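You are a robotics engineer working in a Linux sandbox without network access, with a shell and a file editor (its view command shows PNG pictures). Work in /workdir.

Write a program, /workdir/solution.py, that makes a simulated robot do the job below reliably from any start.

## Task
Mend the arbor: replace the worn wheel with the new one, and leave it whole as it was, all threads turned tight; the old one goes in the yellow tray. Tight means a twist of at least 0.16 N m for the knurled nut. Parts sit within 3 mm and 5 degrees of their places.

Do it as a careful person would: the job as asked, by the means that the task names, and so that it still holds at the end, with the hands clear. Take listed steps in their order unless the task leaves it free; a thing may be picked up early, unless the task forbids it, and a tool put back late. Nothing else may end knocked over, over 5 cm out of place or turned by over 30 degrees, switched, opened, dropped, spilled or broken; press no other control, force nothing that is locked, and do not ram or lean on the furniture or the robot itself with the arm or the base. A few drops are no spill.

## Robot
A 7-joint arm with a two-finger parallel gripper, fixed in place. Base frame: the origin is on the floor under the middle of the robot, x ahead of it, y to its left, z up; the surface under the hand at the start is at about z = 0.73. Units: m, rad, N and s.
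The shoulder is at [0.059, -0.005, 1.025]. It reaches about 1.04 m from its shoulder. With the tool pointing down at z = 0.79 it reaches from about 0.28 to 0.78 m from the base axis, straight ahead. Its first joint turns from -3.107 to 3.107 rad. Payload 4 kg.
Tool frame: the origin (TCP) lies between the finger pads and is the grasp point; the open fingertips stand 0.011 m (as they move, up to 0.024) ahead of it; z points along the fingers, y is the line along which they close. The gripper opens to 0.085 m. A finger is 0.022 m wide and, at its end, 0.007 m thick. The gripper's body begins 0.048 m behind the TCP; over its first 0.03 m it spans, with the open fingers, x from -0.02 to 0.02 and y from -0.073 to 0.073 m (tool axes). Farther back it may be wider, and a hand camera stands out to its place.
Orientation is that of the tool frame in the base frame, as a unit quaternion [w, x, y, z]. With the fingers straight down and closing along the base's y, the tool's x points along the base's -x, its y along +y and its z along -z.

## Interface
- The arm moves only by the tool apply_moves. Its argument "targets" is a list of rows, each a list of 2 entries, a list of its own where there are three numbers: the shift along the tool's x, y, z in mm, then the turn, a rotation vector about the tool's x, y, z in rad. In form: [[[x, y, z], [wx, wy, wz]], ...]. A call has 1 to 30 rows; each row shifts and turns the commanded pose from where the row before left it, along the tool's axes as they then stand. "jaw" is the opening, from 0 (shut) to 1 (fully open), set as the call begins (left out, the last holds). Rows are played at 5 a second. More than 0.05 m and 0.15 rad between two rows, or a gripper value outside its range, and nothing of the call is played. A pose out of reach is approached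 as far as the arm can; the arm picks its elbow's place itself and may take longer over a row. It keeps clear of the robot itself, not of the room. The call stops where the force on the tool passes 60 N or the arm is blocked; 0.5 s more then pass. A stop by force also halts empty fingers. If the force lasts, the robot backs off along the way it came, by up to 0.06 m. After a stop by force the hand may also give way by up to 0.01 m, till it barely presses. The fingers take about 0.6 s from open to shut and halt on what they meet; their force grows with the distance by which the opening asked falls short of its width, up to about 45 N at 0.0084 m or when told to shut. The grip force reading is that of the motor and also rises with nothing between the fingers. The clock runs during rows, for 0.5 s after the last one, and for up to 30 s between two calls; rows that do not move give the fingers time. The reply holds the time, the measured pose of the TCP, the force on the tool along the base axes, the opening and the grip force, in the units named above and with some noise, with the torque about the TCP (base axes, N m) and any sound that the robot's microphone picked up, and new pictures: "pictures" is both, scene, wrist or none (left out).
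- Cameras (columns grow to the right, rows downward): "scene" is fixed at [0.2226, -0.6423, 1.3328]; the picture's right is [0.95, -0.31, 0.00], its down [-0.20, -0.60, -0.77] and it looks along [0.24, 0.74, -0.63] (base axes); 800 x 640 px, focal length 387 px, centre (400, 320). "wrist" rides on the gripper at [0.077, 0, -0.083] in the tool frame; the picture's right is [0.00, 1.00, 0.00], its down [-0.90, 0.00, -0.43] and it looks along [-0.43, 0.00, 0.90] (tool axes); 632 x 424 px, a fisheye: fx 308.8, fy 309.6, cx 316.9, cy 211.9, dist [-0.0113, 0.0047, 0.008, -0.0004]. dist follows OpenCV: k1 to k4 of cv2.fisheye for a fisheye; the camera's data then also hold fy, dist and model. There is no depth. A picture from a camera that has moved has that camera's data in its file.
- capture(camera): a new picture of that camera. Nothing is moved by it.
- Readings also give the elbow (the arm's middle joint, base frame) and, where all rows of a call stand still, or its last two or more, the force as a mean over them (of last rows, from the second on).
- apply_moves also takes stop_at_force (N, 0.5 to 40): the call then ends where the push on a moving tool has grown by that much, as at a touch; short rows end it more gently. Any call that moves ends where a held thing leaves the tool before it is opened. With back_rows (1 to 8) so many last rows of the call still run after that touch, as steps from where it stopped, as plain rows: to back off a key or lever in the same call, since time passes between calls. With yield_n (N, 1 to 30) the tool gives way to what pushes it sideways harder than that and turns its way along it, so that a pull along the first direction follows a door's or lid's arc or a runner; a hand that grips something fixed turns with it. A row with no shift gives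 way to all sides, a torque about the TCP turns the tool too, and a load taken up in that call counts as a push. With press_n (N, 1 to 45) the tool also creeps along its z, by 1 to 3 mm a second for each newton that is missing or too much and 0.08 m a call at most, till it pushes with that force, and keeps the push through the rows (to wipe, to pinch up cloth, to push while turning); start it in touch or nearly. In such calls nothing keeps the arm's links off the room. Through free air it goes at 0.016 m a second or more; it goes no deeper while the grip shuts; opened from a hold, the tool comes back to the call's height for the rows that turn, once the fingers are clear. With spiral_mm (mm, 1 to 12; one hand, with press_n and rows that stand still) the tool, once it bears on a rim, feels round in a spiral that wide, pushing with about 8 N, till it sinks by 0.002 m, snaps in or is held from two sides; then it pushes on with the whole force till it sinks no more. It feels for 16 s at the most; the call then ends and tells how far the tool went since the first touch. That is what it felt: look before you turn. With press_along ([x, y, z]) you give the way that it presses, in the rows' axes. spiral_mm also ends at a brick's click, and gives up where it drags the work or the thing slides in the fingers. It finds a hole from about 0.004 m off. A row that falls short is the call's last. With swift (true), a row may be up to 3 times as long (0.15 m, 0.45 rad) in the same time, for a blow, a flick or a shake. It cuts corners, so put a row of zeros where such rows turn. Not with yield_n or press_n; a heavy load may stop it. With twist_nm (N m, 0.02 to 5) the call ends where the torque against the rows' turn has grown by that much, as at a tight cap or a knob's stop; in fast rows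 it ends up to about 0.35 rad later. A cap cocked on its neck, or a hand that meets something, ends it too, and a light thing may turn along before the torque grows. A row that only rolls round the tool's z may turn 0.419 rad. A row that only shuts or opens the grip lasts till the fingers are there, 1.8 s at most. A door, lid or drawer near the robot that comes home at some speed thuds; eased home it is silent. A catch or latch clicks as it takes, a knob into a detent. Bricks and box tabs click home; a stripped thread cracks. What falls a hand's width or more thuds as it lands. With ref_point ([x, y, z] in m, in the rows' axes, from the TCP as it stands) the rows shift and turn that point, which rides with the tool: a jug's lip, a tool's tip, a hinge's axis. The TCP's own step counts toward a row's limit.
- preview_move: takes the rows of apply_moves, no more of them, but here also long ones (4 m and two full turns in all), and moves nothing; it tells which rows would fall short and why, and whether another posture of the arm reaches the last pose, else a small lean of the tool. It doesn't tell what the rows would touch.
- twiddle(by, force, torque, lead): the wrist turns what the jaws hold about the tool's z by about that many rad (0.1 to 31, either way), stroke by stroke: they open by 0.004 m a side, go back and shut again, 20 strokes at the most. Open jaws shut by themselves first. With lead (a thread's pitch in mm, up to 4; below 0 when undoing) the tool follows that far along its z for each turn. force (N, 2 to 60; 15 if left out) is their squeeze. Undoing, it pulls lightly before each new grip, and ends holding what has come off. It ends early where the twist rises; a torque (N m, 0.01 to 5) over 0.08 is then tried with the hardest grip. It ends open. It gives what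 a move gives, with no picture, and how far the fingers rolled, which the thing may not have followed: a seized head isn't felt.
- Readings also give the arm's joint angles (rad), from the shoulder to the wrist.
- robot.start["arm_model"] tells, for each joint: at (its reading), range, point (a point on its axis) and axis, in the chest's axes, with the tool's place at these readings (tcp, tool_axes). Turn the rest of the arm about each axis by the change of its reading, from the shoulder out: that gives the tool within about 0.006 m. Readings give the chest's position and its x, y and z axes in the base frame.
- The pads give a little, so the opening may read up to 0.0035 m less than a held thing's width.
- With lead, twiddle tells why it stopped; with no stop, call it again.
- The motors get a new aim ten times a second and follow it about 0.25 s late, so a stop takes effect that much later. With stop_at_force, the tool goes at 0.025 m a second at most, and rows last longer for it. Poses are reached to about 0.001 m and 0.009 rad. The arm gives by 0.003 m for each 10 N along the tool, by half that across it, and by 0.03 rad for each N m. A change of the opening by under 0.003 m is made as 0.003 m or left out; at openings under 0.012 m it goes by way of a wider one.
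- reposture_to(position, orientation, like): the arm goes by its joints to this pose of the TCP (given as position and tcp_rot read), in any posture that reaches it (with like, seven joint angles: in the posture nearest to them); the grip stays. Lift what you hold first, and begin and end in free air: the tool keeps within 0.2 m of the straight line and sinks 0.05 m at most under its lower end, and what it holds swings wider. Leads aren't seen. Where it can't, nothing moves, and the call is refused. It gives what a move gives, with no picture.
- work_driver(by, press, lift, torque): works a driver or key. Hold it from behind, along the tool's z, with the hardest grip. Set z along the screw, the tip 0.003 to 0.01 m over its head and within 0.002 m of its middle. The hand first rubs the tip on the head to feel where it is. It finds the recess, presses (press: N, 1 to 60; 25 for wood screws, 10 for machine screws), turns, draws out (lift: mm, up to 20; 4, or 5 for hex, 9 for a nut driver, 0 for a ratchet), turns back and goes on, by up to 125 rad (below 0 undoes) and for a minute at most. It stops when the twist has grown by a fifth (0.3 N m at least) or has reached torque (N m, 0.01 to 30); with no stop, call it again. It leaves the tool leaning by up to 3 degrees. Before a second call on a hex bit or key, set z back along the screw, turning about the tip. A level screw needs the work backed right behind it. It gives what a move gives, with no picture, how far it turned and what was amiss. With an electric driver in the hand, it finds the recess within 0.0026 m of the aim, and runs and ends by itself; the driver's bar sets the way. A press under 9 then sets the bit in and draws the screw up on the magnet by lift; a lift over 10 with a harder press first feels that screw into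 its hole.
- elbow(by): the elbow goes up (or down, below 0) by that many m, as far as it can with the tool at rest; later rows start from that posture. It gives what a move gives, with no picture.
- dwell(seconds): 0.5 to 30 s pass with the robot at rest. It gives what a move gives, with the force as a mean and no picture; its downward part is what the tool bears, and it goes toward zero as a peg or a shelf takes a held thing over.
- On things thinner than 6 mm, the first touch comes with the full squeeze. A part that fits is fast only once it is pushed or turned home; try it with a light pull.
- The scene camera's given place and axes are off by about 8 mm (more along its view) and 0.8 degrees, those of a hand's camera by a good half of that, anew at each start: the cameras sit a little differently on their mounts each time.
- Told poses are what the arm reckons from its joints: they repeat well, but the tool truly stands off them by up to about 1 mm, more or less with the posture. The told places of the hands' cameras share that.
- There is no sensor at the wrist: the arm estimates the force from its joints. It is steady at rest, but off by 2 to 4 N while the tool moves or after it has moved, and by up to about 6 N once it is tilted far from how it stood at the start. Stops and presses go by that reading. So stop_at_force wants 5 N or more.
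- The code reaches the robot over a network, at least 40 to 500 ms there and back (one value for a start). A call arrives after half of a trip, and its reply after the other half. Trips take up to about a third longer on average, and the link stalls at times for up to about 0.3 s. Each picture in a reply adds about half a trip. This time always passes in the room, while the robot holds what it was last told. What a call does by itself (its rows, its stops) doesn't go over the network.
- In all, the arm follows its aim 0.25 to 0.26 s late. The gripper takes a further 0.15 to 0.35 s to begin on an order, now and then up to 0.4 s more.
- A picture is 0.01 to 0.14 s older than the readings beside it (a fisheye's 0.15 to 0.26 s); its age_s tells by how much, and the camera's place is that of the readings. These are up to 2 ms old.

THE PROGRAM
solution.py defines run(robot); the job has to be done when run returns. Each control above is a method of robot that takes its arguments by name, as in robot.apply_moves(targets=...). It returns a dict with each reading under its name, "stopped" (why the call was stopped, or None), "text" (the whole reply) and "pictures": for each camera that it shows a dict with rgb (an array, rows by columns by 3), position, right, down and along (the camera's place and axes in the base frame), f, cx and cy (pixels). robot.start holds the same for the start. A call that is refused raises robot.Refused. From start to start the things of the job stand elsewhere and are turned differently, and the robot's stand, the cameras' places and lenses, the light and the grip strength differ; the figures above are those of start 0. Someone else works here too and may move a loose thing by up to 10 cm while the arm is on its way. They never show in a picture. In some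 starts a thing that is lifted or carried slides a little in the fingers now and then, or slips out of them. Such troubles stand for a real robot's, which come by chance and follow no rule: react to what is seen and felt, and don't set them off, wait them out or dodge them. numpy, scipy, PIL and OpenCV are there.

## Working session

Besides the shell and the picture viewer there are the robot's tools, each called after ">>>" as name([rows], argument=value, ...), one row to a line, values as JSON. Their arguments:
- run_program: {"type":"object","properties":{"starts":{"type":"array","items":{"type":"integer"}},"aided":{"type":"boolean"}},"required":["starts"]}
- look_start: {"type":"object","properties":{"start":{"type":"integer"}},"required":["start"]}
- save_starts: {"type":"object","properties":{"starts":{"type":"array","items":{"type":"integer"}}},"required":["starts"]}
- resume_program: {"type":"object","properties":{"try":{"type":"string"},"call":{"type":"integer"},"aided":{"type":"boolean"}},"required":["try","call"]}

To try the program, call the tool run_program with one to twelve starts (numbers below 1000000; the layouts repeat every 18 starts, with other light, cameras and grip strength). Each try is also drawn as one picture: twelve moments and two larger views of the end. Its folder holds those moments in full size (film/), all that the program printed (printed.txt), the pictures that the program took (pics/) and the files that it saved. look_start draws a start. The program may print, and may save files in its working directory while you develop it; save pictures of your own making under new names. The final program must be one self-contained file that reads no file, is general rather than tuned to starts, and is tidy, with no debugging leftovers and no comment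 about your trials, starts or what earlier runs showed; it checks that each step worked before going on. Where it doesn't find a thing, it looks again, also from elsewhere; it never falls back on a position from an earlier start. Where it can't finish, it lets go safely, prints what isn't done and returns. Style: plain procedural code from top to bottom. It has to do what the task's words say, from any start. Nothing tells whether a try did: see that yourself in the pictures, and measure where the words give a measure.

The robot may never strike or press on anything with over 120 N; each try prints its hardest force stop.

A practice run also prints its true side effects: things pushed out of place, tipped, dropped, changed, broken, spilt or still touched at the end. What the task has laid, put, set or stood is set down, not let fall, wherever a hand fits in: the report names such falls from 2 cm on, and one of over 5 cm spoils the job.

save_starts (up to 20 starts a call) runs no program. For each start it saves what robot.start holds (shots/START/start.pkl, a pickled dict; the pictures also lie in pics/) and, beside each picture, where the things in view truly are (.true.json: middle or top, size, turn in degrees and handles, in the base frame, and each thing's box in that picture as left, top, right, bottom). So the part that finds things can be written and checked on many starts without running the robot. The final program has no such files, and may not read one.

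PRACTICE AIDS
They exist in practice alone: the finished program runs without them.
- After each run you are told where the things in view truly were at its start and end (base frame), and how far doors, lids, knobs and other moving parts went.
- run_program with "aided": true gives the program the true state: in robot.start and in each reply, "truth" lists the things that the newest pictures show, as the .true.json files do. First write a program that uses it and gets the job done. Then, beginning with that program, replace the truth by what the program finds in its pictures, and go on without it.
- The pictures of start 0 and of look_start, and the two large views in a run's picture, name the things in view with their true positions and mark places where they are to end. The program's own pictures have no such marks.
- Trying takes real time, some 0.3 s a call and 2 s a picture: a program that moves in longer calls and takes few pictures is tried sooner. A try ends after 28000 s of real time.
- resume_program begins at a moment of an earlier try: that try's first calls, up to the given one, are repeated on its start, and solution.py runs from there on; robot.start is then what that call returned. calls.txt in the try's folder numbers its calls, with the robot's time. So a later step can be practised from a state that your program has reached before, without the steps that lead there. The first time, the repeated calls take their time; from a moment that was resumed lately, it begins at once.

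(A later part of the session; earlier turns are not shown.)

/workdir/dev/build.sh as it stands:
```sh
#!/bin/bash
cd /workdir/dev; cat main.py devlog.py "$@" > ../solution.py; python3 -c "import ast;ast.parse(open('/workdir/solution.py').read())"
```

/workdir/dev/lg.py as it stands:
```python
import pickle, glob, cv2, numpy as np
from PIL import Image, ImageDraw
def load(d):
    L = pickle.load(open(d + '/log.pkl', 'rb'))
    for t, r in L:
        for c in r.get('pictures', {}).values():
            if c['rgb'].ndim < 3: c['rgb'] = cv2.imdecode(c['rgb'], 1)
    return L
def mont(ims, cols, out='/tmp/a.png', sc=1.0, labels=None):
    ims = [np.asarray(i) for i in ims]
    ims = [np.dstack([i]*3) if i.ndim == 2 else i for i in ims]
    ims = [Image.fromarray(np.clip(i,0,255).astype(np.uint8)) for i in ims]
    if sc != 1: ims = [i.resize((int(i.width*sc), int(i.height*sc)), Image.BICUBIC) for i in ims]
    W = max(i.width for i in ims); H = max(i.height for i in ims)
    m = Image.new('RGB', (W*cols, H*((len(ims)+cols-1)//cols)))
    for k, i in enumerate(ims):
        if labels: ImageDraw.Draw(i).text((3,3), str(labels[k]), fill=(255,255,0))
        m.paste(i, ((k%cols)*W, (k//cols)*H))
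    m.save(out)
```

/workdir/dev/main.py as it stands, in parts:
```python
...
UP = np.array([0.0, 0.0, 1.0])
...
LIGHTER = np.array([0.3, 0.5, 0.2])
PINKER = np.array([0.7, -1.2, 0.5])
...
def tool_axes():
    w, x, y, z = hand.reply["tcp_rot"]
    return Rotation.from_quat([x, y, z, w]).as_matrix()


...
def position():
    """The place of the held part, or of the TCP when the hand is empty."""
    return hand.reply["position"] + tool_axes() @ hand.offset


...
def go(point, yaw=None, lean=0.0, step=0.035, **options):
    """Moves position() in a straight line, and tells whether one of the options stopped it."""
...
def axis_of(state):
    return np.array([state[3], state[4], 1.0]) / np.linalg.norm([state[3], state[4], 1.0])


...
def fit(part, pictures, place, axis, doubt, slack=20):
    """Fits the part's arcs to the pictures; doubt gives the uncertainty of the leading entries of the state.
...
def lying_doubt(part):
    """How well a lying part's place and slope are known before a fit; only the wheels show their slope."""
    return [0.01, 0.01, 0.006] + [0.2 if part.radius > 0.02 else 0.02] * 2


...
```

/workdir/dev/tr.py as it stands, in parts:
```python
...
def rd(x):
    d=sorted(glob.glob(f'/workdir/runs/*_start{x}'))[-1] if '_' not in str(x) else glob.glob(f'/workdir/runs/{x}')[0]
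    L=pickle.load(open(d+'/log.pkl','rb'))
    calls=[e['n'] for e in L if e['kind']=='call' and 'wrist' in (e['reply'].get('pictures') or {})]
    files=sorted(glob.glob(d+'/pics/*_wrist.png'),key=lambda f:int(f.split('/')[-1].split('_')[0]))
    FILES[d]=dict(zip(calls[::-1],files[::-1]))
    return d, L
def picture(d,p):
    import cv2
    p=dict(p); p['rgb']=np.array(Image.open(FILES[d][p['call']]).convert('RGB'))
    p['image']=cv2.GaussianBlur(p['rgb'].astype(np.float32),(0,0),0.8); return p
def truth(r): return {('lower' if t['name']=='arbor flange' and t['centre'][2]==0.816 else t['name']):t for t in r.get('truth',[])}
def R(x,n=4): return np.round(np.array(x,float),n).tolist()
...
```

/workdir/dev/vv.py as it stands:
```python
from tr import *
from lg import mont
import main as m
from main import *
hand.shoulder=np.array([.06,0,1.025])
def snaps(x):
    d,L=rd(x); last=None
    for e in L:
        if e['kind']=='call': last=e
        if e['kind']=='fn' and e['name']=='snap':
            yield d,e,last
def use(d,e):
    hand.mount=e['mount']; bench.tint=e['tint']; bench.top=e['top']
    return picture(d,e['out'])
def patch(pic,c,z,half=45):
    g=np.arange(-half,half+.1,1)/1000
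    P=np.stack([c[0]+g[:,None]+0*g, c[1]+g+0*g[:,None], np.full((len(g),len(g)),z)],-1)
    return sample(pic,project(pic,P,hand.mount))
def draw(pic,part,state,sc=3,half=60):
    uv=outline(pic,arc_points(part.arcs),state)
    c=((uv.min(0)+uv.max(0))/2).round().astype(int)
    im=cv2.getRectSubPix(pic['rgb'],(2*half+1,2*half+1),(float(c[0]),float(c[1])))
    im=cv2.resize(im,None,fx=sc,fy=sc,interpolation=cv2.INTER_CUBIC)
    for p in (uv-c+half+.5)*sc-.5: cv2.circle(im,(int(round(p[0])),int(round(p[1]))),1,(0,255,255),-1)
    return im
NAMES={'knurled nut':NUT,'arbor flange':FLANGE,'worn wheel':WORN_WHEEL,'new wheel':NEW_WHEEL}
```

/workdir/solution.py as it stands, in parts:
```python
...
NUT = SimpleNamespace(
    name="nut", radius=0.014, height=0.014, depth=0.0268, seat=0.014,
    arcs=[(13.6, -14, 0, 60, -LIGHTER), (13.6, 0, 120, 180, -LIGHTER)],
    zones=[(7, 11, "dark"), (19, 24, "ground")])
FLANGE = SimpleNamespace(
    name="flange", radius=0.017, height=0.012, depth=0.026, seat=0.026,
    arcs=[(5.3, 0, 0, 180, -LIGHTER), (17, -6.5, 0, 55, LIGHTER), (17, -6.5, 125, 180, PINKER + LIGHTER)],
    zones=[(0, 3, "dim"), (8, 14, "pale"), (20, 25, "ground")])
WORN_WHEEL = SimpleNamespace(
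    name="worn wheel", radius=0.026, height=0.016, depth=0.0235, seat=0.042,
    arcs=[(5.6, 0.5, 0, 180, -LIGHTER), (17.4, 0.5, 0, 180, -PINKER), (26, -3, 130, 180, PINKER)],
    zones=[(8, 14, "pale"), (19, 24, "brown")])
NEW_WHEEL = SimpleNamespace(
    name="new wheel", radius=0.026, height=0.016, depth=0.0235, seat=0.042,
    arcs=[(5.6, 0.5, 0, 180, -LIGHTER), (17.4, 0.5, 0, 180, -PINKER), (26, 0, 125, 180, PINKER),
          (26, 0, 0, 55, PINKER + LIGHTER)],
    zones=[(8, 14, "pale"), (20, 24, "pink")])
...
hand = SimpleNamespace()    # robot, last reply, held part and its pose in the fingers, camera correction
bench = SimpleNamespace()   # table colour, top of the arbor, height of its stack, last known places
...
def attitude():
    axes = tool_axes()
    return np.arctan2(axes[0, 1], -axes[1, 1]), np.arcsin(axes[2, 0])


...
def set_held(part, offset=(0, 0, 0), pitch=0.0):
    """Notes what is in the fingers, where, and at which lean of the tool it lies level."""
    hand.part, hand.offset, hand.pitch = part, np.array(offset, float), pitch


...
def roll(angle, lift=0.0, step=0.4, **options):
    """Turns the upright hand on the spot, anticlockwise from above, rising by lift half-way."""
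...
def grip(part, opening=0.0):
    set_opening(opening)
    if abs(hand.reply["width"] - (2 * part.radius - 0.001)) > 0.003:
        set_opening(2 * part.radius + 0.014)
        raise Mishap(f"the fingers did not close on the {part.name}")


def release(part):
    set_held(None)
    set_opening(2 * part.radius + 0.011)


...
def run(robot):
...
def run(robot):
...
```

```bash
cd /workdir/dev; cat > resume.py <<'E'
# usage: resume.py RUN CALL body.py  -> solution.py that restores the state of that moment and runs body(robot)
import sys, subprocess
from tr import *
d,L=rd(sys.argv[1]); n=int(sys.argv[2])
fn=[e for e in L if e['kind']=='fn' and e['n']<=n][-1]
call=[e for e in L if e['kind']=='call' and e['n']==n][0]
places={}
for e in L:
    if e['kind']=='call' and e['n']<=n:
        for k,t in truth(e['reply']).items():
            key={'knurled nut':'nut','arbor flange':'flange','worn wheel':'worn wheel','new wheel':'new wheel','yellow tray':'tray'}.get(k)
            if key: places[key]=list(t.get('centre',t.get('top')))[:2]
pre=f'''
def _restore(robot):
    hand.robot, hand.reply, hand.shoulder, hand.mount = robot, robot.start, np.array([0.059,0,1.025]), np.array({fn['mount'].tolist()})
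    hand.aim = attitude()
    part = {{p.name:p for p in (NUT,FLANGE,WORN_WHEEL,NEW_WHEEL)}}.get({call['part']!r})
    set_held(part, {fn['offset'].tolist()} if part else (0,0,0), {float(fn['pitch'])} if part else 0.0)
    bench.tint, bench.top, bench.stack = {tuple(float(x) for x in fn['tint'])}, np.array({fn['top'].tolist()}), None
    bench.places, bench.blocked = {{k:np.array(v) for k,v in {places}.items()}}, []
def _run(robot):
    _restore(robot); body(robot)
'''
open('/tmp/extra.py','w').write(pre+open(sys.argv[3]).read())
subprocess.run(['/workdir/dev/build.sh','/tmp/extra.py'])
E
cat > /tmp/b.py <<'E'
def nut(robot):
    T=robot.capture(camera="wrist")["truth"]
    return [(t.get("turn"),t["centre"][2]) for t in T if t["name"]=="knurled nut"]
def body(robot):
    grip(NUT)
    roll(-2.0)
    out=[]
    for k in range(22):
        roll(-0.06); out.append((round(attitude()[0],2),hand.reply["wrist_torque"][2],nut(robot)))
    print(out)
    print(robot.dwell(seconds=1)["wrist_torque"])
    release(NUT); print("released",hand.reply["wrist_torque"],nut(robot))
    roll(0.1); print("free back",hand.reply["wrist_torque"]); roll(-0.1); print("free fwd",hand.reply["wrist_torque"])
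    grip(NUT); out=[]
    for k in range(14):
        roll(0.03); out.append((round(attitude()[0],2),hand.reply["wrist_torque"][2],nut(robot)))
    print(out)
    roll(-0.8,step=0.04); print("slow",hand.reply["wrist_torque"],nut(robot))
    release(NUT); print("released",hand.reply["wrist_torque"],nut(robot))
    r=robot.twiddle(by=1.0,force=20,torque=0.3,lead=1.5); print(r["text"][-400:],nut(robot))
E
python3 resume.py 009_start38 247 /tmp/b.py; python3 -c "
from tr import *
d,L=rd('009_start38'); print([e for e in L if e['kind']=='call' and e['n']==185][0]['reply']['truth'])"
```

```text
[{'name': 'arbor', 'centre': [0.699, -0.155, 0.796], 'size': [0.13, 0.1, 0.133], 'yaw': -115.0, 'tilt': 0, 'foot_top_z': [0.73, 0.863]}, {'name': 'new wheel', 'centre': [0.699, -0.155, 0.83], 'size': [0.052, 0.052, 0.016], 'yaw': 34.0, 'tilt': 0, 'foot_top_z': [0.822, 0.838]}, {'name': 'arbor flange', 'centre': [0.699, -0.155, 0.844], 'size': [0.034, 0.034, 0.012], 'yaw': -28.0, 'tilt': 0, 'foot_top_z': [0.838, 0.85]}, {'name': 'knurled nut', 'centre': [0.699, -0.154, 0.882], 'size': [0.028, 0.028, 0.014], 'yaw': -121.0, 'tilt': 1, 'foot_top_z': [0.875, 0.889]}, {'name': 'worn wheel', 'centre': [0.584, -0.396, 0.742], 'size': [0.052, 0.052, 0.016], 'yaw': -73.0, 'tilt': 0, 'foot_top_z': [0.734, 0.75]}, {'name': 'tray', 'top': [0.584, -0.398, 0.734], 'size': [0.124, 0.094], 'yaw': -71.0}, {'name': 'end stop', 'centre': [0.825, -0.145, 0.752], 'size': [0.02, 0.02, 0.044], 'yaw': -103.0, 'tilt': 0, 'foot_top_z': [0.73, 0.774]}, {'name': 'yellow tray', 'centre': [0.584, -0.398, 0.745], 'size': [0.13, 0.1, 0.03], 'yaw': -71.0, 'tilt': 0, 'foot_top_z': [0.73, 0.76]}, {'name': 'wheel board', 'centre': [0.541, 0.127, 0.74], 'size': [0.2, 0.15, 0.021], 'yaw': -121.0, 'tilt': 0, 'foot_top_z': [0.73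, 0.751]}, {'name': 'spacer bar', 'centre': [0.965, -0.365, 0.734], 'size': [0.116, 0.022, 0.009], 'yaw': -5.0, 'tilt': 0, 'foot_top_z': [0.73, 0.739]}]
```

>>> resume_program(try="009_start38", call=247, aided=true)

```text
start 38: the program ran to its end; ended at 678 s after 86 calls; force stops 0; side effects: none; picture: runs/010_start38/film.png
truly, at the start (base frame, m): arbor middle [0.699, -0.155, 0.796], turned -115.0 degrees; new wheel middle [0.526, 0.139, 0.747], turned -26.0 degrees; arbor flange middle [0.699, -0.155, 0.844], turned -115.0 degrees; knurled nut middle [0.699, -0.155, 0.857], turned -115.0 degrees; worn wheel middle [0.699, -0.155, 0.83], turned -115.0 degrees; tray top [0.584, -0.398, 0.734], turned -71.0 degrees; yellow tray middle [0.584, -0.398, 0.745], turned -71.0 degrees
truly, at the end (base frame, m): arbor middle [0.699, -0.155, 0.796], turned -115.0 degrees; new wheel middle [0.699, -0.155, 0.83], turned 34.0 degrees; arbor flange middle [0.699, -0.155, 0.844], turned -28.0 degrees; knurled nut middle [0.699, -0.155, 0.857], turned -120.0 degrees; worn wheel middle [0.584, -0.396, 0.742], turned -73.0 degrees; tray top [0.584, -0.398, 0.734], turned -71.0 degrees; end stop middle [0.825, -0.145, 0.752], turned -103.0 degrees; yellow tray middle [0.584, -0.398, 0.745], turned -71.0 degrees; wheel board middle [0.541, 0.127, 0.74], turned -121.0 degrees; spacer bar middle [0.965, -0.365, 0.734], turned -5.0 degrees
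[(np.float64(0.1), 0.2, [(None, 0.857)]), (np.float64(0.04), 0.2, [(None, 0.857)]), (np.float64(-0.02), 0.17, [(None, 0.857)]), (np.float64(-0.08), -0.11, [(None, 0.857)]), (np.float64(-0.14), 0.23, [(None, 0.857)]), (np.float64(-0.19), 0.21, [(None, 0.857)]), (np.float64(-0.25), 0.29, [(None, 0.857)]), (np.float64(-0.31), 0.25, [(None, 0.857)]), (np.float64(-0.36), 0.43, [(None, 0.857)]), (np.float64(-0.42), 0.41, [(None, 0.857)]), (np.float64(-0.48), 0.48, [(None, 0.857)]), (np.float64(-0.55), 0.31, [(None, 0.857)]), (np.float64(-0.61), 0.19, [(None, 0.857)]), (np.float64(-0.67), 0.21, [(None, 0.857)]), (np.float64(-0.73), 0.16, [(None, 0.857)]), (np.float64(-0.79), 0.24, [(None, 0.857)]), (np.float64(-0.84), 0.42, [(None, 0.857)]), (np.float64(-0.9), 0.53, [(None, 0.857)]), (np.float64(-0.97), 0.38, [(None, 0.857)]), (np.float64(-1.03), 0.36, [(None, 0.857)]), (np.float64(-1.09), 0.38, [(None, 0.857)]), (np.float64(-1.15), 0.22, [(None, 0.857)])]
[-0.01, -0.01, 0.15]
released [-0.12, 0.05, -0.07] [(None, 0.857)]
free back [-0.16, 0.26, -0.2]
free fwd [-0.06, 0.18, -0.05]
[(np.float64(-1.14), -0.16, [(None, 0.857)]), (np.float64(-1.11), -0.15, [(None, 0.857)]), (np.float64(-1.08), -0.12, [(None, 0.857)]), (np.float64(-1.05), -0.21, [(None, 0.857)]), (np.float64(-1.02), -0.26, [(None, 0.857)]), (np.float64(-0.99), -0.29, [(None, 0.857)]), (np.float64(-0.96), -0.33, [(None, 0.857)]), (np.float64(-0.93), -0.23, [(None, 0.857)]), (np.float64(-0.9), -0.12, [(None, 0.857)]), (np.float64(-0.86), -0.12, [(None, 0.857)]), (np.float64(-0.83), -0.02, [(None, 0.857)]), (np.float64(-0.8), 0.03, [(None, 0.857)]), (np.float64(-0.77), -0.03, [(None, 0.857)]), (np.float64(-0.74), 0.07, [(None, 0.857)])]
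slow [-0.04, 0.03, 0.44] [(None, 0.857)]
released [0.03, 0.21, -0.12] [(None, 0.857)]
-0.8]
mean force: [0.3, 0.11, -0.86]
wrist_torque: [-0.11, 0.21, 0.03]
width: 0.0421
gripper_force: 0.1
joint angles: [-0.003, 1.04, 0.719, 0.82, -0.614, 1.443, -1.114]
elbow: [0.425, -0.0079, 1.234]
chest position: [-0.0002, -0.0001, 1.0248]
chest axes: [[1.0, 0.0, 0.0], [0.0, 1.0, 0.0], [0.0, 0.0, 1.0]]
fingers rolled: 0.017
strokes: 2
stopped: the twist at the wrist rose to the torque asked for [(None, 0.857)]
```

```bash
cd /workdir/dev; python3 - <<'E'
from tr import *
import main as m
d,L=rd('010_start38'); last=None
for e in L:
    if e['kind']=='call':
        if e['name']=='capture':
            m.hand.reply=last
            print(e['n'],round(m.attitude()[0],2),last['wrist_torque'][2],last['width'],truth(e['reply'])['knurled nut']['yaw'],end=' | ')
        else: last=e['reply']
E
```

```text
4 0.1 0.2 0.0281 -111.0 | 6 0.04 0.2 0.0281 -114.0 | 8 -0.02 0.17 0.0277 -114.0 | 10 -0.08 -0.11 0.0277 -114.0 | 12 -0.14 0.23 0.0273 -115.0 | 14 -0.19 0.21 0.0273 -117.0 | 16 -0.25 0.29 0.0273 -120.0 | 18 -0.31 0.25 0.0273 -122.0 | 20 -0.36 0.43 0.0273 -122.0 | 22 -0.42 0.41 0.0277 -122.0 | 24 -0.48 0.48 0.0281 -122.0 | 26 -0.55 0.31 0.0281 -122.0 | 28 -0.61 0.19 0.0281 -122.0 | 30 -0.67 0.21 0.0277 -122.0 | 32 -0.73 0.16 0.0277 -122.0 | 34 -0.79 0.24 0.0273 -122.0 | 36 -0.84 0.42 0.0273 -122.0 | 38 -0.9 0.53 0.0277 -122.0 | 40 -0.97 0.38 0.0277 -122.0 | 42 -1.03 0.36 0.0281 -122.0 | 44 -1.09 0.38 0.0281 -122.0 | 46 -1.15 0.22 0.0281 -122.0 | 49 -1.16 -0.07 0.0386 -122.0 | 54 -1.14 -0.16 0.0281 -121.0 | 56 -1.11 -0.15 0.0281 -119.0 | 58 -1.08 -0.12 0.0281 -118.0 | 60 -1.05 -0.21 0.0281 -116.0 | 62 -1.02 -0.26 0.0281 -114.0 | 64 -0.99 -0.29 0.0281 -112.0 | 66 -0.96 -0.33 0.0281 -111.0 |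 68 -0.93 -0.23 0.0281 -109.0 | 70 -0.9 -0.12 0.0281 -107.0 | 72 -0.86 -0.12 0.0281 -105.0 | 74 -0.83 -0.02 0.0281 -104.0 | 76 -0.8 0.03 0.0281 -102.0 | 78 -0.77 -0.03 0.0281 -100.0 | 80 -0.74 0.07 0.0281 -98.0 | 82 -1.52 0.44 0.0277 -122.0 | 84 -1.54 -0.12 0.0386 -122.0 | 86 -1.62 0.03 0.0421 -120.0 | 
```

```bash
cd /workdir/dev; cat > t7.py <<'E'
# true pose in the fingers at each in-hand picture
from vv import *
for x in sys.argv[1:]:
    d,L=rd(x); last=None; row=[]
    for e in L:
        if e['kind']=='call':
            if e['name']=='capture' and e['part']:
                tn=[k for k,p in NAMES.items() if p.name==e['part']][0]; t=truth(e['reply']).get(tn)
                hand.reply=last
                if t: row.append(f"{e['n']}:{e['part'][:3]}{R(tool_axes().T@(np.array(t['centre'])-last['position'])*1000,0)}/{t['tilt']}")
            elif e['name']!='capture': last=e['reply']
        if e['kind']=='mishap' and 'slipped' in e['text']: row.append(f"SLIP{e['n']}")
    print(x,' '.join(row).replace('.0','').replace(', ',','))
E
python3 t7.py 008_start36 008_start40 008_start45 009_start36 009_start37 009_start38 009_start40 009_start45 009_start53; python3 tr.py 009_start53 158 172 | cut -c1-200
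```

```text
008_start36 84:nut[-2,0,28]/0 103:fla[-0,0,21]/0 121:wor[-0,0,17]/0
008_start40 76:nut[-1,0,22]/0 95:fla[0,-0,22]/0 113:wor[-0,-0,17]/0
008_start45 87:nut[-1,-0,17]/0 SLIP88 SLIP88 101:fla[0,-1,21]/0 SLIP117 131:wor[0,-1,18]/1
009_start36 77:nut[-1,1,26]/1 96:fla[1,0,20]/0 114:wor[1,-0,16]/1 116:wor[2,1,16]/1 142:new[-1,-1,19]/1 167:fla[1,-0,22]/0 169:fla[1,0,22]/0 201:fla[0,-0,24]/0 203:fla[1,0,23]/0 223:fla[-0,-1,25]/0 225:fla[-1,1,25]/0 245:fla[0,-0,23]/0 247:fla[1,1,23]/0 267:fla[-0,-0,23]/0 269:fla[-0,0,22]/0
009_start37 69:nut[0,-0,18]/0 87:fla[-1,-0,20]/0 105:wor[-1,-1,17]/0 131:new[0,-0,16]/1 156:fla[1,0,21]/0 158:fla[-0,0,21]/0 177:fla[1,-1,23]/0 179:fla[-1,-0,23]/0 199:fla[2,-0,22]/0 201:fla[1,-1,22]/0 221:fla[2,-1,21]/0 223:fla[0,-0,20]/0 242:fla[2,-1,21]/0 244:fla[0,-1,20]/0 263:fla[2,-0,21]/0 265:fla[-0,-0,21]/0
009_start38 69:nut[0,-1,20]/0 87:fla[-0,-0,20]/0 105:wor[1,-1,17]/1 131:new[0,0,16]/1 156:fla[0,0,22]/0 185:nut[-1,-1,22]/1
009_start40 69:nut[-0,-0,21]/1 87:fla[1,0,20]/1 105:wor[1,0,16]/0 143:new[-1,-0,15]/19 153:new[-2,0,15]/18 178:new[1,-0,16]/0 203:fla[-0,-0,23]/0 228:nut[-0,-0,20]/0
009_start45 71:nut[-1,0,18]/0 89:fla[1,0,21]/0 SLIP90 SLIP90 103:wor[1,-1,16]/0 129:new[1,0,16]/1 SLIP153
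009_start53 SLIP68 81:fla[-0,-0,21]/0 99:wor[1,-0,16]/1 SLIP123 144:new[-1,-0,17]/1 169:fla[-2,-0,23]/0 171:fla[-2,0,24]/0 205:fla[0,0,22]/0 207:fla[-0,0,23]/0 240:fla[-1,0,24]/0 242:fla[-0,-1,24]/1 262:fla[-0,-0,23]/0 264:fla[1,0,23]/0
158 SNAP run>put_on>pick_up>search>look>snap new wh[0.646, 0.081, 0.83]/0 arbor [0.487, 0.06, 0.736]/0 knurle[0.572, 0.206, 0.746]/180 worn w[0.575, -0.196, 0.742]/0
   fit flange n1 [0.4879, 0.0599, 0.7452, 0.0026, 0.0043] q0.81
   spot_part [0.488 0.06 ]
   fit flange n1 [0.4879, 0.0599, 0.7452, 0.0026, 0.0043] q0.81
   plan_grip [array([0.48794428, 0.05994003, 0.75923663]), np.float64(0.13889850464654832), np.float64(0.0)]
159 369s run>put_on>pick_up>travel>go x3  p[0.4883, 0.0595, 0.9003] F[2.0, 0.0, 0.0] Tz0.03 w0.0851 
160 370s run>put_on>pick_up>travel>go x4  p[0.4878, 0.0602, 0.8146] F[1.0, 1.0, -0.0] Tz-0.01 w0.0851 
161 SNAP run>put_on>pick_up>snap new wh[0.646, 0.081, 0.83]/0 arbor [0.487, 0.06, 0.736]/0 knurle[0.572, 0.206, 0.746]/180 worn w[0.575, -0.196, 0.742]/0
   fit flange n2 [0.4877, 0.0597, 0.7452, -0.0052, -0.0059] q0.73
   plan_grip [array([0.48768558, 0.05971338, 0.75923537]), np.float64(0.13846173579628968), np.float64(1.5407439555097887e-33)]
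162 373s run>put_on>pick_up>go x2  p[0.4877, 0.0596, 0.8041] F[1.0, 1.0, 1.0] Tz-0.06 w0.0851 
163 374s run>put_on>pick_up>set_opening x1 {'jaw': 0.541} p[0.4877, 0.0595, 0.8043] F[1.0, 0.0, 1.0] Tz-0.05 w0.0464 
164 378s run>put_on>pick_up>go x13 {'stop_at_force': 7} p[0.4875, 0.0595, 0.7591] F[-1.0, 0.0, 0.0] Tz0.01 w0.0464 
165 380s run>put_on>pick_up>grip>set_opening x1 {'jaw': 0.0} p[0.4883, 0.0598, 0.7594] F[-0.0, 0.0, 2.0] Tz0.05 w0.0338 
166 381s run>put_on>pick_up>go x3  p[0.4876, 0.0595, 0.8034] F[1.0, -0.0, -2.0] Tz0.09 w0.0338 
167 383s run>put_on>slide_on>travel>rise>go x4  p[0.4879, 0.06, 0.9037] F[0.0, 1.0, -1.0] Tz-0.01 w0.0338 
168 386s run>put_on>slide_on>travel>go x13  p[0.6468, 0.0816, 0.9032] F[1.0, 0.0, -0.0] Tz0.01 w0.0338 
169 SNAP run>put_on>slide_on>check_grip>snap new wh[0.646, 0.081, 0.83]/0 arbor [0.647, 0.08, 0.88]/0 knurle[0.572, 0.206, 0.746]/180 worn w[0.575, -0.196, 0.742]/0
   fit flange n1 [0.6528, 0.0742, 0.8917, 0.0113, -0.0166] q0.20
   check_grip False [-0.6, 0.0, 14.2] 0.000
170 391s run>put_on>slide_on>park>look>travel>go x13  p[0.4282, 0.0516, 0.9037] F[0.0, 1.0, -0.0] Tz0.08 w0.0338 
171 SNAP run>put_on>slide_on>park>look>snap new wh[0.646, 0.081, 0.83]/0 arbor [0.426, 0.051, 0.88]/0 knurle[0.572, 0.206, 0.746]/180 worn w[0.575, -0.196, 0.742]/0
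172 393s run>put_on>slide_on>park>set_down>travel>go x3  p[0.4878, 0.0602, 0.9032] F[1.0, 1.0, -1.0] Tz0.02 w0.0338 
```

```bash
cd /workdir/dev; python3 - <<'E'
from tr import *
for x in ('008_start36','009_start36','009_start37','009_start38','009_start53'):
    d,L=rd(x)
    print(x,[ (e['chain'][-2][:4] if e['chain'][-1]=='play' else '', round((e['reply']['position'][2]-0.877)*1000,1), round(e['reply']['contact_force'][2])) for e in L if e['kind']=='call' and 'unscrew' in e['chain'] and ('grip' in e['chain'] or (e['chain'][-2]=='roll' and e['reply']['width']<.03))])
E
python3 tr.py 009_start36 72 80 | cut -c1-220;  python3 tr.py 009_start36 130 146 | cut -c1-220; python3 tr.py 009_start53 62 70 | cut -c1-220
```

```text
008_start36 [('set_', 1.8, 1), ('roll', 3.4, -6), ('set_', 3.9, 0), ('roll', 5.2, -5), ('set_', 5.8, 1), ('roll', 7.4, -6), ('set_', 7.3, 0), ('roll', 8.9, -8), ('set_', 8.9, 0), ('roll', 10.8, -8), ('set_', 10.5, 0), ('roll', 12.5, -5), ('set_', 12.5, -1), ('roll', 14.3, -7), ('set_', 14.3, 1), ('roll', 17.2, -1), ('set_', 17.2, 0), ('roll', 20.3, -1)]
009_start36 [('set_', 1.4, -1), ('roll', 2.6, -5), ('set_', 3.1, 0), ('roll', 4.6, -6), ('set_', 4.5, 0), ('roll', 6.3, -7), ('set_', 6.6, 0), ('roll', 8.5, -7), ('set_', 8.7, -1), ('roll', 10.3, -5), ('set_', 10.3, -1), ('roll', 12.0, -4), ('set_', 12.4, 2), ('roll', 14.0, -4), ('set_', 14.0, -1), ('roll', 17.6, 0)]
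009_start37 [('set_', 0.5, 0), ('roll', 1.6, -4), ('set_', 1.6, -1), ('roll', 2.9, -6), ('set_', 2.3, -2), ('roll', 3.4, -7), ('set_', 2.9, -3), ('roll', 4.0, -10), ('set_', 3.0, -1), ('roll', 4.4, -5), ('set_', 4.1, -1), ('roll', 5.2, -5), ('set_', 5.1, -1), ('roll', 6.4, -5), ('set_', 6.6, 0), ('roll', 10.8, -2)]
009_start38 [('set_', 0.5, 1), ('roll', 1.8, -8), ('set_', 1.8, -2), ('roll', 2.9, -6), ('set_', 3.5, -1), ('roll', 4.6, -5), ('set_', 5.5, 0), ('roll', 6.4, -4), ('set_', 6.0, 0), ('roll', 7.0, -9), ('set_', 7.2, 0), ('roll', 8.2, -7), ('set_', 7.6, -1), ('roll', 9.0, -11), ('set_', 8.2, 0), ('roll', 11.9, 0)]
009_start53 [('set_', 0.7, -1), ('roll', 2.0, -10), ('set_', 1.6, 0), ('roll', 2.8, -7), ('set_', 2.2, -1), ('roll', 3.4, -7), ('set_', 3.6, 1), ('roll', 4.8, -10), ('set_', 4.8, 1), ('roll', 6.0, -7), ('set_', 5.5, -1), ('roll', 6.9, -10), ('set_', 6.8, -1), ('roll', 8.1, -7), ('set_', 7.7, 1), ('roll', 11.8, -1)]
72 178s run>take_off>lift_off>unscrew>go x2  p[0.5684, 0.0218, 0.8905] F[-1.0, 0.0, 0.0] Tz0.02 w0.0389 
73 179s run>take_off>lift_off>unscrew>grip>set_opening x1 {'jaw': 0.0} p[0.5694, 0.021, 0.891] F[1.0, -1.0, -1.0] Tz0.1 w0.0275 
74 184s run>take_off>lift_off>unscrew>roll x15  p[0.5687, 0.0214, 0.8946] F[1.0, 0.0, 0.0] Tz0.04 w0.0275 
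75 186s run>take_off>lift_off>go x3 {'stop_at_force': 20} p[0.5686, 0.022, 0.9037] F[-0.0, 1.0, -0.0] Tz-0.01 w0.0275 
76 190s run>take_off>park>look>travel>go x19  p[0.3468, 0.0117, 0.9039] F[1.0, 1.0, -0.0] Tz-0.11 w0.0275 
77 SNAP run>take_off>park>look>snap new wh[0.49, 0.233, 0.747]/0 arbor [0.569, 0.021, 0.844]/0 knurle[0.346, 0.011, 0.878]/1 worn w[0.569, 0.021, 0.83]/0
78 193s run>take_off>park>set_down>travel>go x3  p[0.4075, 0.0148, 0.9034] F[0.0, 2.0, -1.0] Tz0.08 w0.0275 
79 194s run>take_off>park>set_down>travel>go x4  p[0.4061, 0.0152, 0.8021] F[0.0, 1.0, -0.0] Tz-0.11 w0.0275 
80 198s run>take_off>park>set_down>lower>go x21 {'stop_at_force': 7} p[0.4068, 0.015, 0.7631] F[1.0, 1.0, 0.0] Tz0.04 w0.0275 stopped in row 16: the force on the tool changed by as much as was ask
130 300s run>put_on>pick_up>search>look>travel>go x14  p[0.4566, 0.2236, 0.9312] F[0.0, 1.0, -2.0] Tz0.05 w0.0853 
131 SNAP run>put_on>pick_up>search>look>snap new wh[0.49, 0.233, 0.747]/0 arbor [0.415, -0.067, 0.736]/0 knurle[0.406, 0.014, 0.737]/0 worn w[0.511, -0.232, 0.742]/0
   fit new wheel n1 [0.4887, 0.2345, 0.7545, 0.0257, 0.0249] q1.00
   spot_part [0.488 0.234]
   fit new wheel n1 [0.4887, 0.2345, 0.7545, 0.0257, 0.0249] q1.00
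   plan_grip [array([0.48874712, 0.23447897, 0.76201004]), np.float64(0.5000958260398438), np.float64(-6.162975822039155e-33)]
132 304s run>put_on>pick_up>travel>go x3  p[0.489, 0.2344, 0.9002] F[-0.0, 0.0, -1.0] Tz0.05 w0.0853 
133 306s run>put_on>pick_up>travel>go x4  p[0.4885, 0.2352, 0.8172] F[0.0, 0.0, 1.0] Tz-0.09 w0.0853 
134 SNAP run>put_on>pick_up>snap new wh[0.49, 0.233, 0.747]/0 arbor [0.415, -0.067, 0.736]/0 knurle[0.406, 0.014, 0.737]/0 worn w[0.511, -0.232, 0.742]/0
   fit new wheel n2 [0.489, 0.2342, 0.7565, -0.012, -0.0097] q1.00
   plan_grip [array([0.48896284, 0.23421371, 0.76399979]), np.float64(0.4994077725694275), np.float64(6.162975822039155e-33)]
135 308s run>put_on>pick_up>go x2  p[0.489, 0.2336, 0.8091] F[-1.0, 1.0, -1.0] Tz0.03 w0.0853 
136 310s run>put_on>pick_up>set_opening x1 {'jaw': 0.753} p[0.489, 0.2336, 0.8093] F[-1.0, 1.0, -1.0] Tz0.03 w0.0645 
137 313s run>put_on>pick_up>go x13 {'stop_at_force': 7} p[0.4888, 0.2334, 0.7636] F[1.0, 1.0, 1.0] Tz0.01 w0.0645 
138 315s run>put_on>pick_up>grip>set_opening x1 {'jaw': 0.0} p[0.4899, 0.2334, 0.7654] F[-0.0, -2.0, 4.0] Tz-0.03 w0.0521 
139 317s run>put_on>pick_up>go x3  p[0.4892, 0.2342, 0.8084] F[0.0, 1.0, -1.0] Tz-0.08 w0.0521 
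140 318s run>put_on>slide_on>travel>rise>go x4  p[0.4889, 0.2347, 0.9024] F[-0.0, 1.0, -1.0] Tz-0.05 w0.0521 
141 321s run>put_on>slide_on>travel>go x10  p[0.5699, 0.022, 0.9007] F[1.0, 1.0, -1.0] Tz0.0 w0.0521 
142 SNAP run>put_on>slide_on>check_grip>snap new wh[0.569, 0.021, 0.882]/1 arbor [0.415, -0.067, 0.736]/0 knurle[0.406, 0.014, 0.737]/0 worn w[0.511, -0.232, 0.742]/0
   fit new wheel n1 [0.5681, 0.0223, 0.8911, -0.0169, -0.0052] q0.93
   check_grip True [0.3, -0.0, 9.6] -0.002
143 323s run>put_on>slide_on>go x2  p[0.5683, 0.0214, 0.897] F[1.0, 2.0, -1.0] Tz0.07 w0.0521 
144 324s run>put_on>slide_on>go x2  p[0.5684, 0.0213, 0.8973] F[1.0, 2.0, -1.0] Tz0.06 w0.0521 
145 329s run>put_on>slide_on>lower>go x20 {'stop_at_force': 7} p[0.569, 0.0213, 0.8484] F[-1.0, 1.0, 1.0] Tz0.11 w0.0521 stopped in row 20: the force on the tool changed by as much as was ask
146 331s run>put_on>slide_on>release>set_opening x1 {'jaw': 0.741} p[0.5691, 0.0212, 0.8484] F[-0.0, 1.0, 0.0] Tz0.1 w0.0628 
62 165s >take_off>lift_off>unscrew>release>set_opening x1 {'jaw': 0.459} p[0.6467, 0.0813, 0.8856] F[1.0, 0.0, -0.0] Tz-0.02 w0.0391 
63 170s run>take_off>lift_off>unscrew>roll x14  p[0.6471, 0.0825, 0.8879] F[1.0, 1.0, -0.0] Tz-0.01 w0.0391 
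64 172s run>take_off>lift_off>unscrew>go x2  p[0.6463, 0.0809, 0.8844] F[1.0, 0.0, -1.0] Tz0.0 w0.0391 
65 173s run>take_off>lift_off>unscrew>grip>set_opening x1 {'jaw': 0.0} p[0.6458, 0.0814, 0.8847] F[-2.0, 1.0, 1.0] Tz-0.01 w0.0277 
66 179s run>take_off>lift_off>unscrew>roll x14  p[0.6466, 0.0802, 0.8888] F[2.0, 0.0, -1.0] Tz0.0 w0.0274 
67 180s run>take_off>lift_off>go x4 {'stop_at_force': 20} p[0.6467, 0.0807, 0.903] F[1.0, 0.0, -1.0] Tz-0.05 w0.0274 
68 183s run>take_off>park>look>travel>go x19  p[0.5244, 0.0645, 0.9034] F[2.0, -0.0, -1.0] Tz-0.06 w0.0 stopped in row 11: the held thing left the tool; the commanded pose is
   !! take_off: the nut slipped out of the fingers
69 184s ake_off>is_on_spindle>stack_height>set_opening x1 {'jaw': 0.212} p[0.5242, 0.0645, 0.9034] F[1.0, 0.0, 1.0] Tz0.02 w0.0179 
70 186s >take_off>is_on_spindle>stack_height>travel>go x5  p[0.6465, 0.0818, 0.9009] F[1.0, -0.0, -1.0] Tz0.06 w0.0179 
```

```bash
cd /workdir/dev; python3 tr.py 009_start38 86 100 | cut -c1-170; cat > /tmp/b.py <<'E'
def body(robot):
    # show the held flange to the scene camera, from the side and from below
    go(np.array([0.40,-0.30,1.05]),-2.0,0.0)
    for lean in (0.0,0.6,1.2):
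        go(position(),-2.0,lean); robot.capture(camera="scene")
    go(np.array([0.30,-0.47,1.20]),-2.0,0.8); robot.capture(camera="scene")
    go(np.array([0.27,-0.52,1.24]),-2.0,1.3); robot.capture(camera="scene"); robot.capture(camera="wrist")
    go(np.array([0.27,-0.52,1.24]),-2.0,0.6); robot.capture(camera="scene")
    go(np.array([0.27,-0.52,1.24]),-2.0,1.9); robot.capture(camera="scene")
    print(position(),attitude())
E
python3 resume.py 009_start38 87 /tmp/b.py
```

```text
86 220s run>take_off>park>look>travel>go x8  p[0.4832, -0.1022, 0.9018] F[0.0, 0.0, -1.0] Tz0.04 w0.0331 
87 SNAP run>take_off>park>look>snap new wh[0.526, 0.139, 0.747]/0 arbor [0.483, -0.102, 0.882]/0 knurle[0.544, -0.117, 0.737]/0 worn w[0.699, -0.155, 0.83]/0
88 222s run>take_off>park>set_down>travel>go x5  p[0.5285, -0.1978, 0.9019] F[0.0, 1.0, -1.0] Tz-0.01 w0.0331 
89 224s run>take_off>park>set_down>travel>go x4  p[0.5296, -0.1974, 0.8012] F[0.0, 0.0, -1.0] Tz0.09 w0.0331 
90 229s run>take_off>park>set_down>lower>go x21 {'stop_at_force': 7} p[0.5296, -0.1982, 0.7562] F[-1.0, 0.0, 1.0] Tz0.1 w0.0331 stopped in row 19: the force on the tool c
91 230s run>take_off>park>set_down>release>set_opening x1 {'jaw': 0.529} p[0.5296, -0.1983, 0.7562] F[-1.0, 0.0, 0.0] Tz0.11 w0.0452 
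92 232s run>take_off>park>set_down>rise>go x6  p[0.5285, -0.1982, 0.9005] F[-3.0, 0.0, -3.0] Tz-0.11 w0.0452 
   set_down None
93 234s ake_off>is_on_spindle>stack_height>set_opening x1 {'jaw': 0.212} p[0.5287, -0.1981, 0.9003] F[-3.0, -0.0, -3.0] Tz-0.11 w0.0179 
94 236s >take_off>is_on_spindle>stack_height>travel>go x7  p[0.6988, -0.1528, 0.9002] F[-0.0, -0.0, -1.0] Tz0.0 w0.0179 
95 240s n>take_off>is_on_spindle>stack_height>lower>go x21 {'stop_at_force': 7} p[0.6989, -0.1534, 0.8621] F[-1.0, -1.0, 2.0] Tz-0.03 w0.0183 stopped in row 15: the force
96 241s n>take_off>is_on_spindle>stack_height>lower>go x9 {'stop_at_force': 7} p[0.6989, -0.1531, 0.8622] F[-2.0, -0.0, 2.0] Tz0.0 w0.0183 stopped in row 4: the force on 
97 243s run>take_off>is_on_spindle>stack_height>go x2  p[0.6993, -0.1532, 0.8653] F[-2.0, 0.0, -1.0] Tz-0.03 w0.0183 
   stack_height 0.838
   take_off None
   stack_height 0.838
   stack_height 0.838
98 244s run>take_off>lift_off>reach_for_stack>go x2  p[0.6994, -0.1532, 0.8685] F[-1.0, 0.0, -2.0] Tz-0.04 w0.0183 
99 246s >take_off>lift_off>reach_for_stack>set_opening x1 {'jaw': 0.753} p[0.6993, -0.1532, 0.8681] F[-1.0, 0.0, -1.0] Tz-0.04 w0.064 
100 247s run>take_off>lift_off>reach_for_stack>go x2  p[0.6994, -0.1545, 0.8677] F[-2.0, 0.0, -1.0] Tz0.07 w0.064 
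```

>>> resume_program(try="009_start38", call=87, aided=true)

```text
start 38: the program ran to its end; ended at 244 s after 16 calls; force stops 0; side effects: ga flange2 is still touched; picture: runs/011_start38/film.png
truly, at the start (base frame, m): arbor middle [0.699, -0.155, 0.796], turned -115.0 degrees; new wheel middle [0.526, 0.139, 0.747], turned -26.0 degrees; arbor flange middle [0.699, -0.155, 0.844], turned -115.0 degrees; knurled nut middle [0.699, -0.155, 0.857], turned -115.0 degrees; worn wheel middle [0.699, -0.155, 0.83], turned -115.0 degrees; tray top [0.584, -0.398, 0.734], turned -71.0 degrees; yellow tray middle [0.584, -0.398, 0.745], turned -71.0 degrees
truly, at the end (base frame, m): arbor middle [0.699, -0.155, 0.796], turned -115.0 degrees; new wheel middle [0.526, 0.139, 0.747], turned -26.0 degrees; arbor flange middle [0.268, -0.524, 1.242], turned 160.0 degrees; knurled nut middle [0.544, -0.117, 0.737], turned 149.0 degrees; worn wheel middle [0.699, -0.155, 0.83], turned -115.0 degrees; tray top [0.584, -0.398, 0.734], turned -71.0 degrees
[ 0.27049245 -0.51934047  1.24034905] (np.float64(-1.999755579245175), np.float64(1.2398565888759383))
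```

```bash
cd /workdir/dev; ls ../runs/011_start38/pics | tail -20; python3 - <<'E'
import glob,json,numpy as np
from PIL import Image
from lg import mont
from tr import *
d,L=rd('011_start38')
fs=sorted(glob.glob(d+'/pics/*_scene.png'))
caps=[e for e in L if e['kind']=='call' and 'scene' in (e['reply'].get('pictures') or {})]
ims=[]
for f,e in zip(fs[-len(caps):],caps):
    p=e['reply']['pictures']['scene']; t=truth(e['reply']).get('arbor flange')
    if not t: continue
    v=np.array(t['centre'])-p['position']; z=v@p['along']; u=p['cx']+p['f']*(v@p['right'])/z; w=p['cy']+p['f']*(v@p['down'])/z
    h=int(p['f']*0.035/z)
    ims.append(np.array(Image.open(f).convert('RGB').crop((int(u-h),int(w-h),int(u+h),int(w+h))).resize((330,330),Image.BICUBIC)))
mont(ims,4)
E
```

```text
115_wrist.json
115_wrist.png
119_scene.json
119_scene.png
121_scene.json
121_scene.png
123_scene.json
123_scene.png
125_scene.json
125_scene.png
127_scene.json
127_scene.png
128_wrist.json
128_wrist.png
130_scene.json
130_scene.png
132_scene.json
132_scene.png
```

View /tmp/a.png

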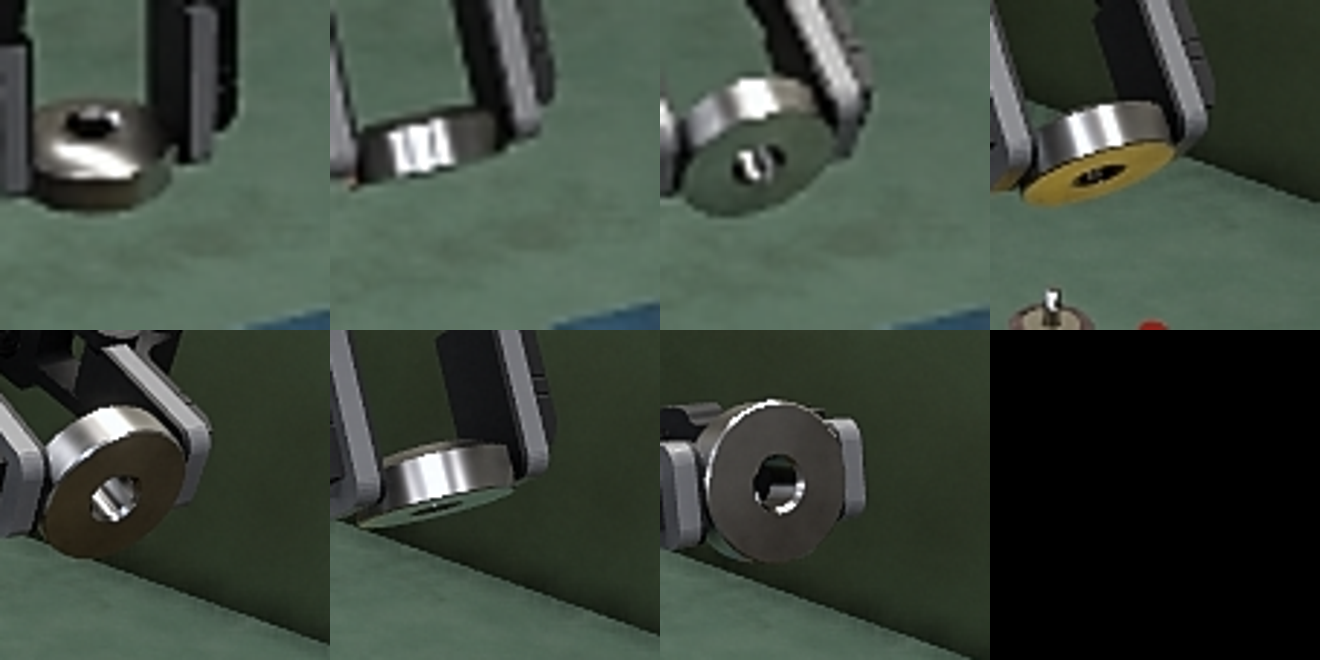

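```bash
cd /workdir/dev; cat > t8.py <<'E'
# refit logged fits with other arcs: errors against truth
from vv import *
import copy
def cases(name,runs):
    part=[p for p in NAMES.values() if p.name==name][0]; tn=[k for k,p in NAMES.items() if p is part][0]
    for x in runs:
        d,L=rd(x); T={}
        for e in L:
            if e['kind']=='call':
                c=e
                if e['name']=='capture': T=truth(e['reply'])
                else: last=e['reply']
            if e['kind']=='fn' and e['name']=='fit' and e['args'][0]==name and not e['kw'] and tn in T:
                if len(e['args'][1])==1 and not c['part']: continue
                yield x,e,[picture(d,p) for p in e['args'][1]],T[tn],bool(c['part']),last
def evaluate(C,part,doubt,slack=20,shift=0):
    E=[]
    for x,e,pics,t,held,last in C:
        hand.mount=e['mount']; hand.reply=last
        st,q=fit(part,pics,np.array(e['args'][2])+shift*UP,np.array(e['args'][3]),doubt,slack=slack)
        err=(st[:3]-axis_of(st)*part.height/2-t['centre'])*1000
        E.append([*(tool_axes().T@err),*st[3:5],q])
    E=np.array(E); return f"mean{R(E.mean(0),2)} sd{R(E.std(0),2)} max{R(np.abs(E).max(0)[:3],1)} qmin{E[:,5].min():.2f}"
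if __name__=='__main__':
    C=list(cases('flange',['009_start%d'%k for k in (36,37,38,40,45,53)]))
    lying=[c for c in C if not c[4]]; held=[c for c in C if c[4]]
    p=copy.copy(FLANGE)
    for h in (-3,-2):
      for nm,c in (('L/PL',(LIGHTER,PINKER+LIGHTER)),('P',(PINKER,PINKER)),('P+.2L',(PINKER+.2*LIGHTER,PINKER+.2*LIGHTER))):
        for bore in ([],[(5.5,0,0,180,-LIGHTER)]):
            p.arcs=bore+[(17,h,0,55,c[0]),(17,h,125,180,c[1])]
            print(h,nm,len(bore),'lying',evaluate(lying[::2],p,lying_doubt(p),shift=-.003))
            print(h,nm,len(bore),'held ',evaluate(held,p,[.004]*3+[.05]*2,shift=-.002))
E
python3 t8.py
```

```text
-3 L/PL 0 lying mean[-1.39, -0.56, 2.7, -0.0, 0.0, 0.39] sd[0.5, 0.5, 1.18, 0.0, 0.0, 0.17] max[2.3, 1.2, 4.7] qmin0.17
-3 L/PL 0 held  mean[-1.67, -1.64, -0.72, -0.0, -0.01, 0.38] sd[3.41, 3.8, 4.66, 0.01, 0.03, 0.06] max[6.5, 7.5, 9.5] qmin0.25
-3 L/PL 1 lying mean[-0.24, -0.43, 0.26, -0.01, 0.0, 0.77] sd[0.65, 0.49, 0.7, 0.0, 0.01, 0.07] max[1.1, 1.0, 1.3] qmin0.62
-3 L/PL 1 held  mean[-1.6, 0.6, 1.33, -0.02, -0.03, 0.39] sd[1.29, 1.06, 3.64, 0.02, 0.02, 0.06] max[4.8, 2.3, 8.9] qmin0.31
-3 P 0 lying mean[0.09, -0.41, -0.92, 0.0, -0.0, 0.98] sd[0.71, 0.6, 0.4, 0.0, 0.0, 0.03] max[1.0, 1.1, 1.7] qmin0.93
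-3 P 0 held  mean[-0.48, 0.29, -0.34, 0.0, 0.0, 0.95] sd[0.66, 0.73, 0.53, 0.0, 0.01, 0.05] max[1.4, 1.3, 1.3] qmin0.88
-3 P 1 lying mean[0.17, -0.37, -1.01, 0.0, -0.0, 0.94] sd[0.74, 0.53, 0.62, 0.0, 0.0, 0.04] max[1.2, 1.0, 2.1] qmin0.86
-3 P 1 held  mean[-0.08, -0.12, -0.77, -0.01, 0.0, 0.74] sd[0.79, 0.71, 0.72, 0.01, 0.01, 0.07] max[1.4, 1.2, 2.3] qmin0.62
-3 P+.2L 0 lying mean[-0.24, -0.47, 0.04, -0.0, 0.0, 0.96] sd[0.7, 0.54, 0.43, 0.0, 0.0, 0.04] max[1.2, 1.2, 0.8] qmin0.90
-3 P+.2L 0 held  mean[-1.1, 0.52, 1.67, -0.01, -0.03, 0.61] sd[0.99, 0.77, 1.55, 0.01, 0.01, 0.11] max[2.8, 1.9, 4.7] qmin0.30
-3 P+.2L 1 lying mean[-0.03, -0.4, -0.38, -0.0, 0.0, 0.94] sd[0.73, 0.51, 0.52, 0.0, 0.0, 0.04] max[1.0, 1.0, 1.3] qmin0.88
-3 P+.2L 1 held  mean[-0.58, -0.34, 0.45, 0.0, -0.01, 0.64] sd[0.8, 0.78, 0.85, 0.01, 0.01, 0.05] max[2.0, 1.5, 2.3] qmin0.52
-2 L/PL 0 lying mean[-1.28, -0.56, 3.48, -0.01, 0.0, 0.44] sd[0.58, 0.5, 1.37, 0.0, 0.0, 0.17] max[2.2, 1.2, 5.6] qmin0.17
-2 L/PL 0 held  mean[-1.53, -1.51, -0.78, -0.0, -0.01, 0.37] sd[3.62, 4.06, 4.47, 0.01, 0.02, 0.05] max[6.2, 7.7, 9.1] qmin0.30
-2 L/PL 1 lying mean[-0.21, -0.46, 1.08, -0.01, 0.0, 0.78] sd[0.66, 0.49, 0.69, 0.0, 0.01, 0.05] max[1.1, 1.1, 2.1] qmin0.67
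-2 L/PL 1 held  mean[-1.93, 0.71, 0.17, -0.01, -0.02, 0.38] sd[2.52, 2.47, 5.11, 0.02, 0.03, 0.09] max[6.2, 7.4, 9.3] qmin0.23
-2 P 0 lying mean[0.11, -0.41, -0.0, 0.0, -0.0, 0.98] sd[0.71, 0.61, 0.4, 0.0, 0.0, 0.03] max[1.0, 1.1, 0.8] qmin0.93
-2 P 0 held  mean[-0.27, 0.29, 0.38, 0.0, -0.0, 0.95] sd[0.66, 0.73, 0.52, 0.0, 0.01, 0.05] max[1.2, 1.3, 1.4] qmin0.88
-2 P 1 lying mean[0.17, -0.39, -0.38, 0.0, -0.0, 0.93] sd[0.74, 0.52, 0.6, 0.0, 0.0, 0.04] max[1.2, 1.0, 1.5] qmin0.84
-2 P 1 held  mean[0.03, 0.08, 0.1, -0.0, -0.0, 0.76] sd[0.68, 0.73, 0.49, 0.01, 0.01, 0.05] max[1.1, 1.2, 0.9] qmin0.67
-2 P+.2L 0 lying mean[-0.22, -0.47, 1.01, -0.0, -0.0, 0.97] sd[0.7, 0.54, 0.43, 0.0, 0.0, 0.04] max[1.2, 1.2, 1.8] qmin0.90
-2 P+.2L 0 held  mean[-0.65, 0.6, 1.89, -0.01, -0.03, 0.63] sd[0.94, 0.99, 1.45, 0.01, 0.01, 0.1] max[2.5, 3.2, 5.2] qmin0.38
-2 P+.2L 1 lying mean[-0.03, -0.43, 0.45, -0.0, 0.0, 0.91] sd[0.72, 0.52, 0.5, 0.0, 0.0, 0.05] max[1.0, 1.1, 1.2] qmin0.81
-2 P+.2L 1 held  mean[0.11, 0.01, 0.18, 0.0, -0.01, 0.61] sd[0.77, 0.76, 0.7, 0.01, 0.01, 0.1] max[1.4, 1.5, 1.4] qmin0.42
```

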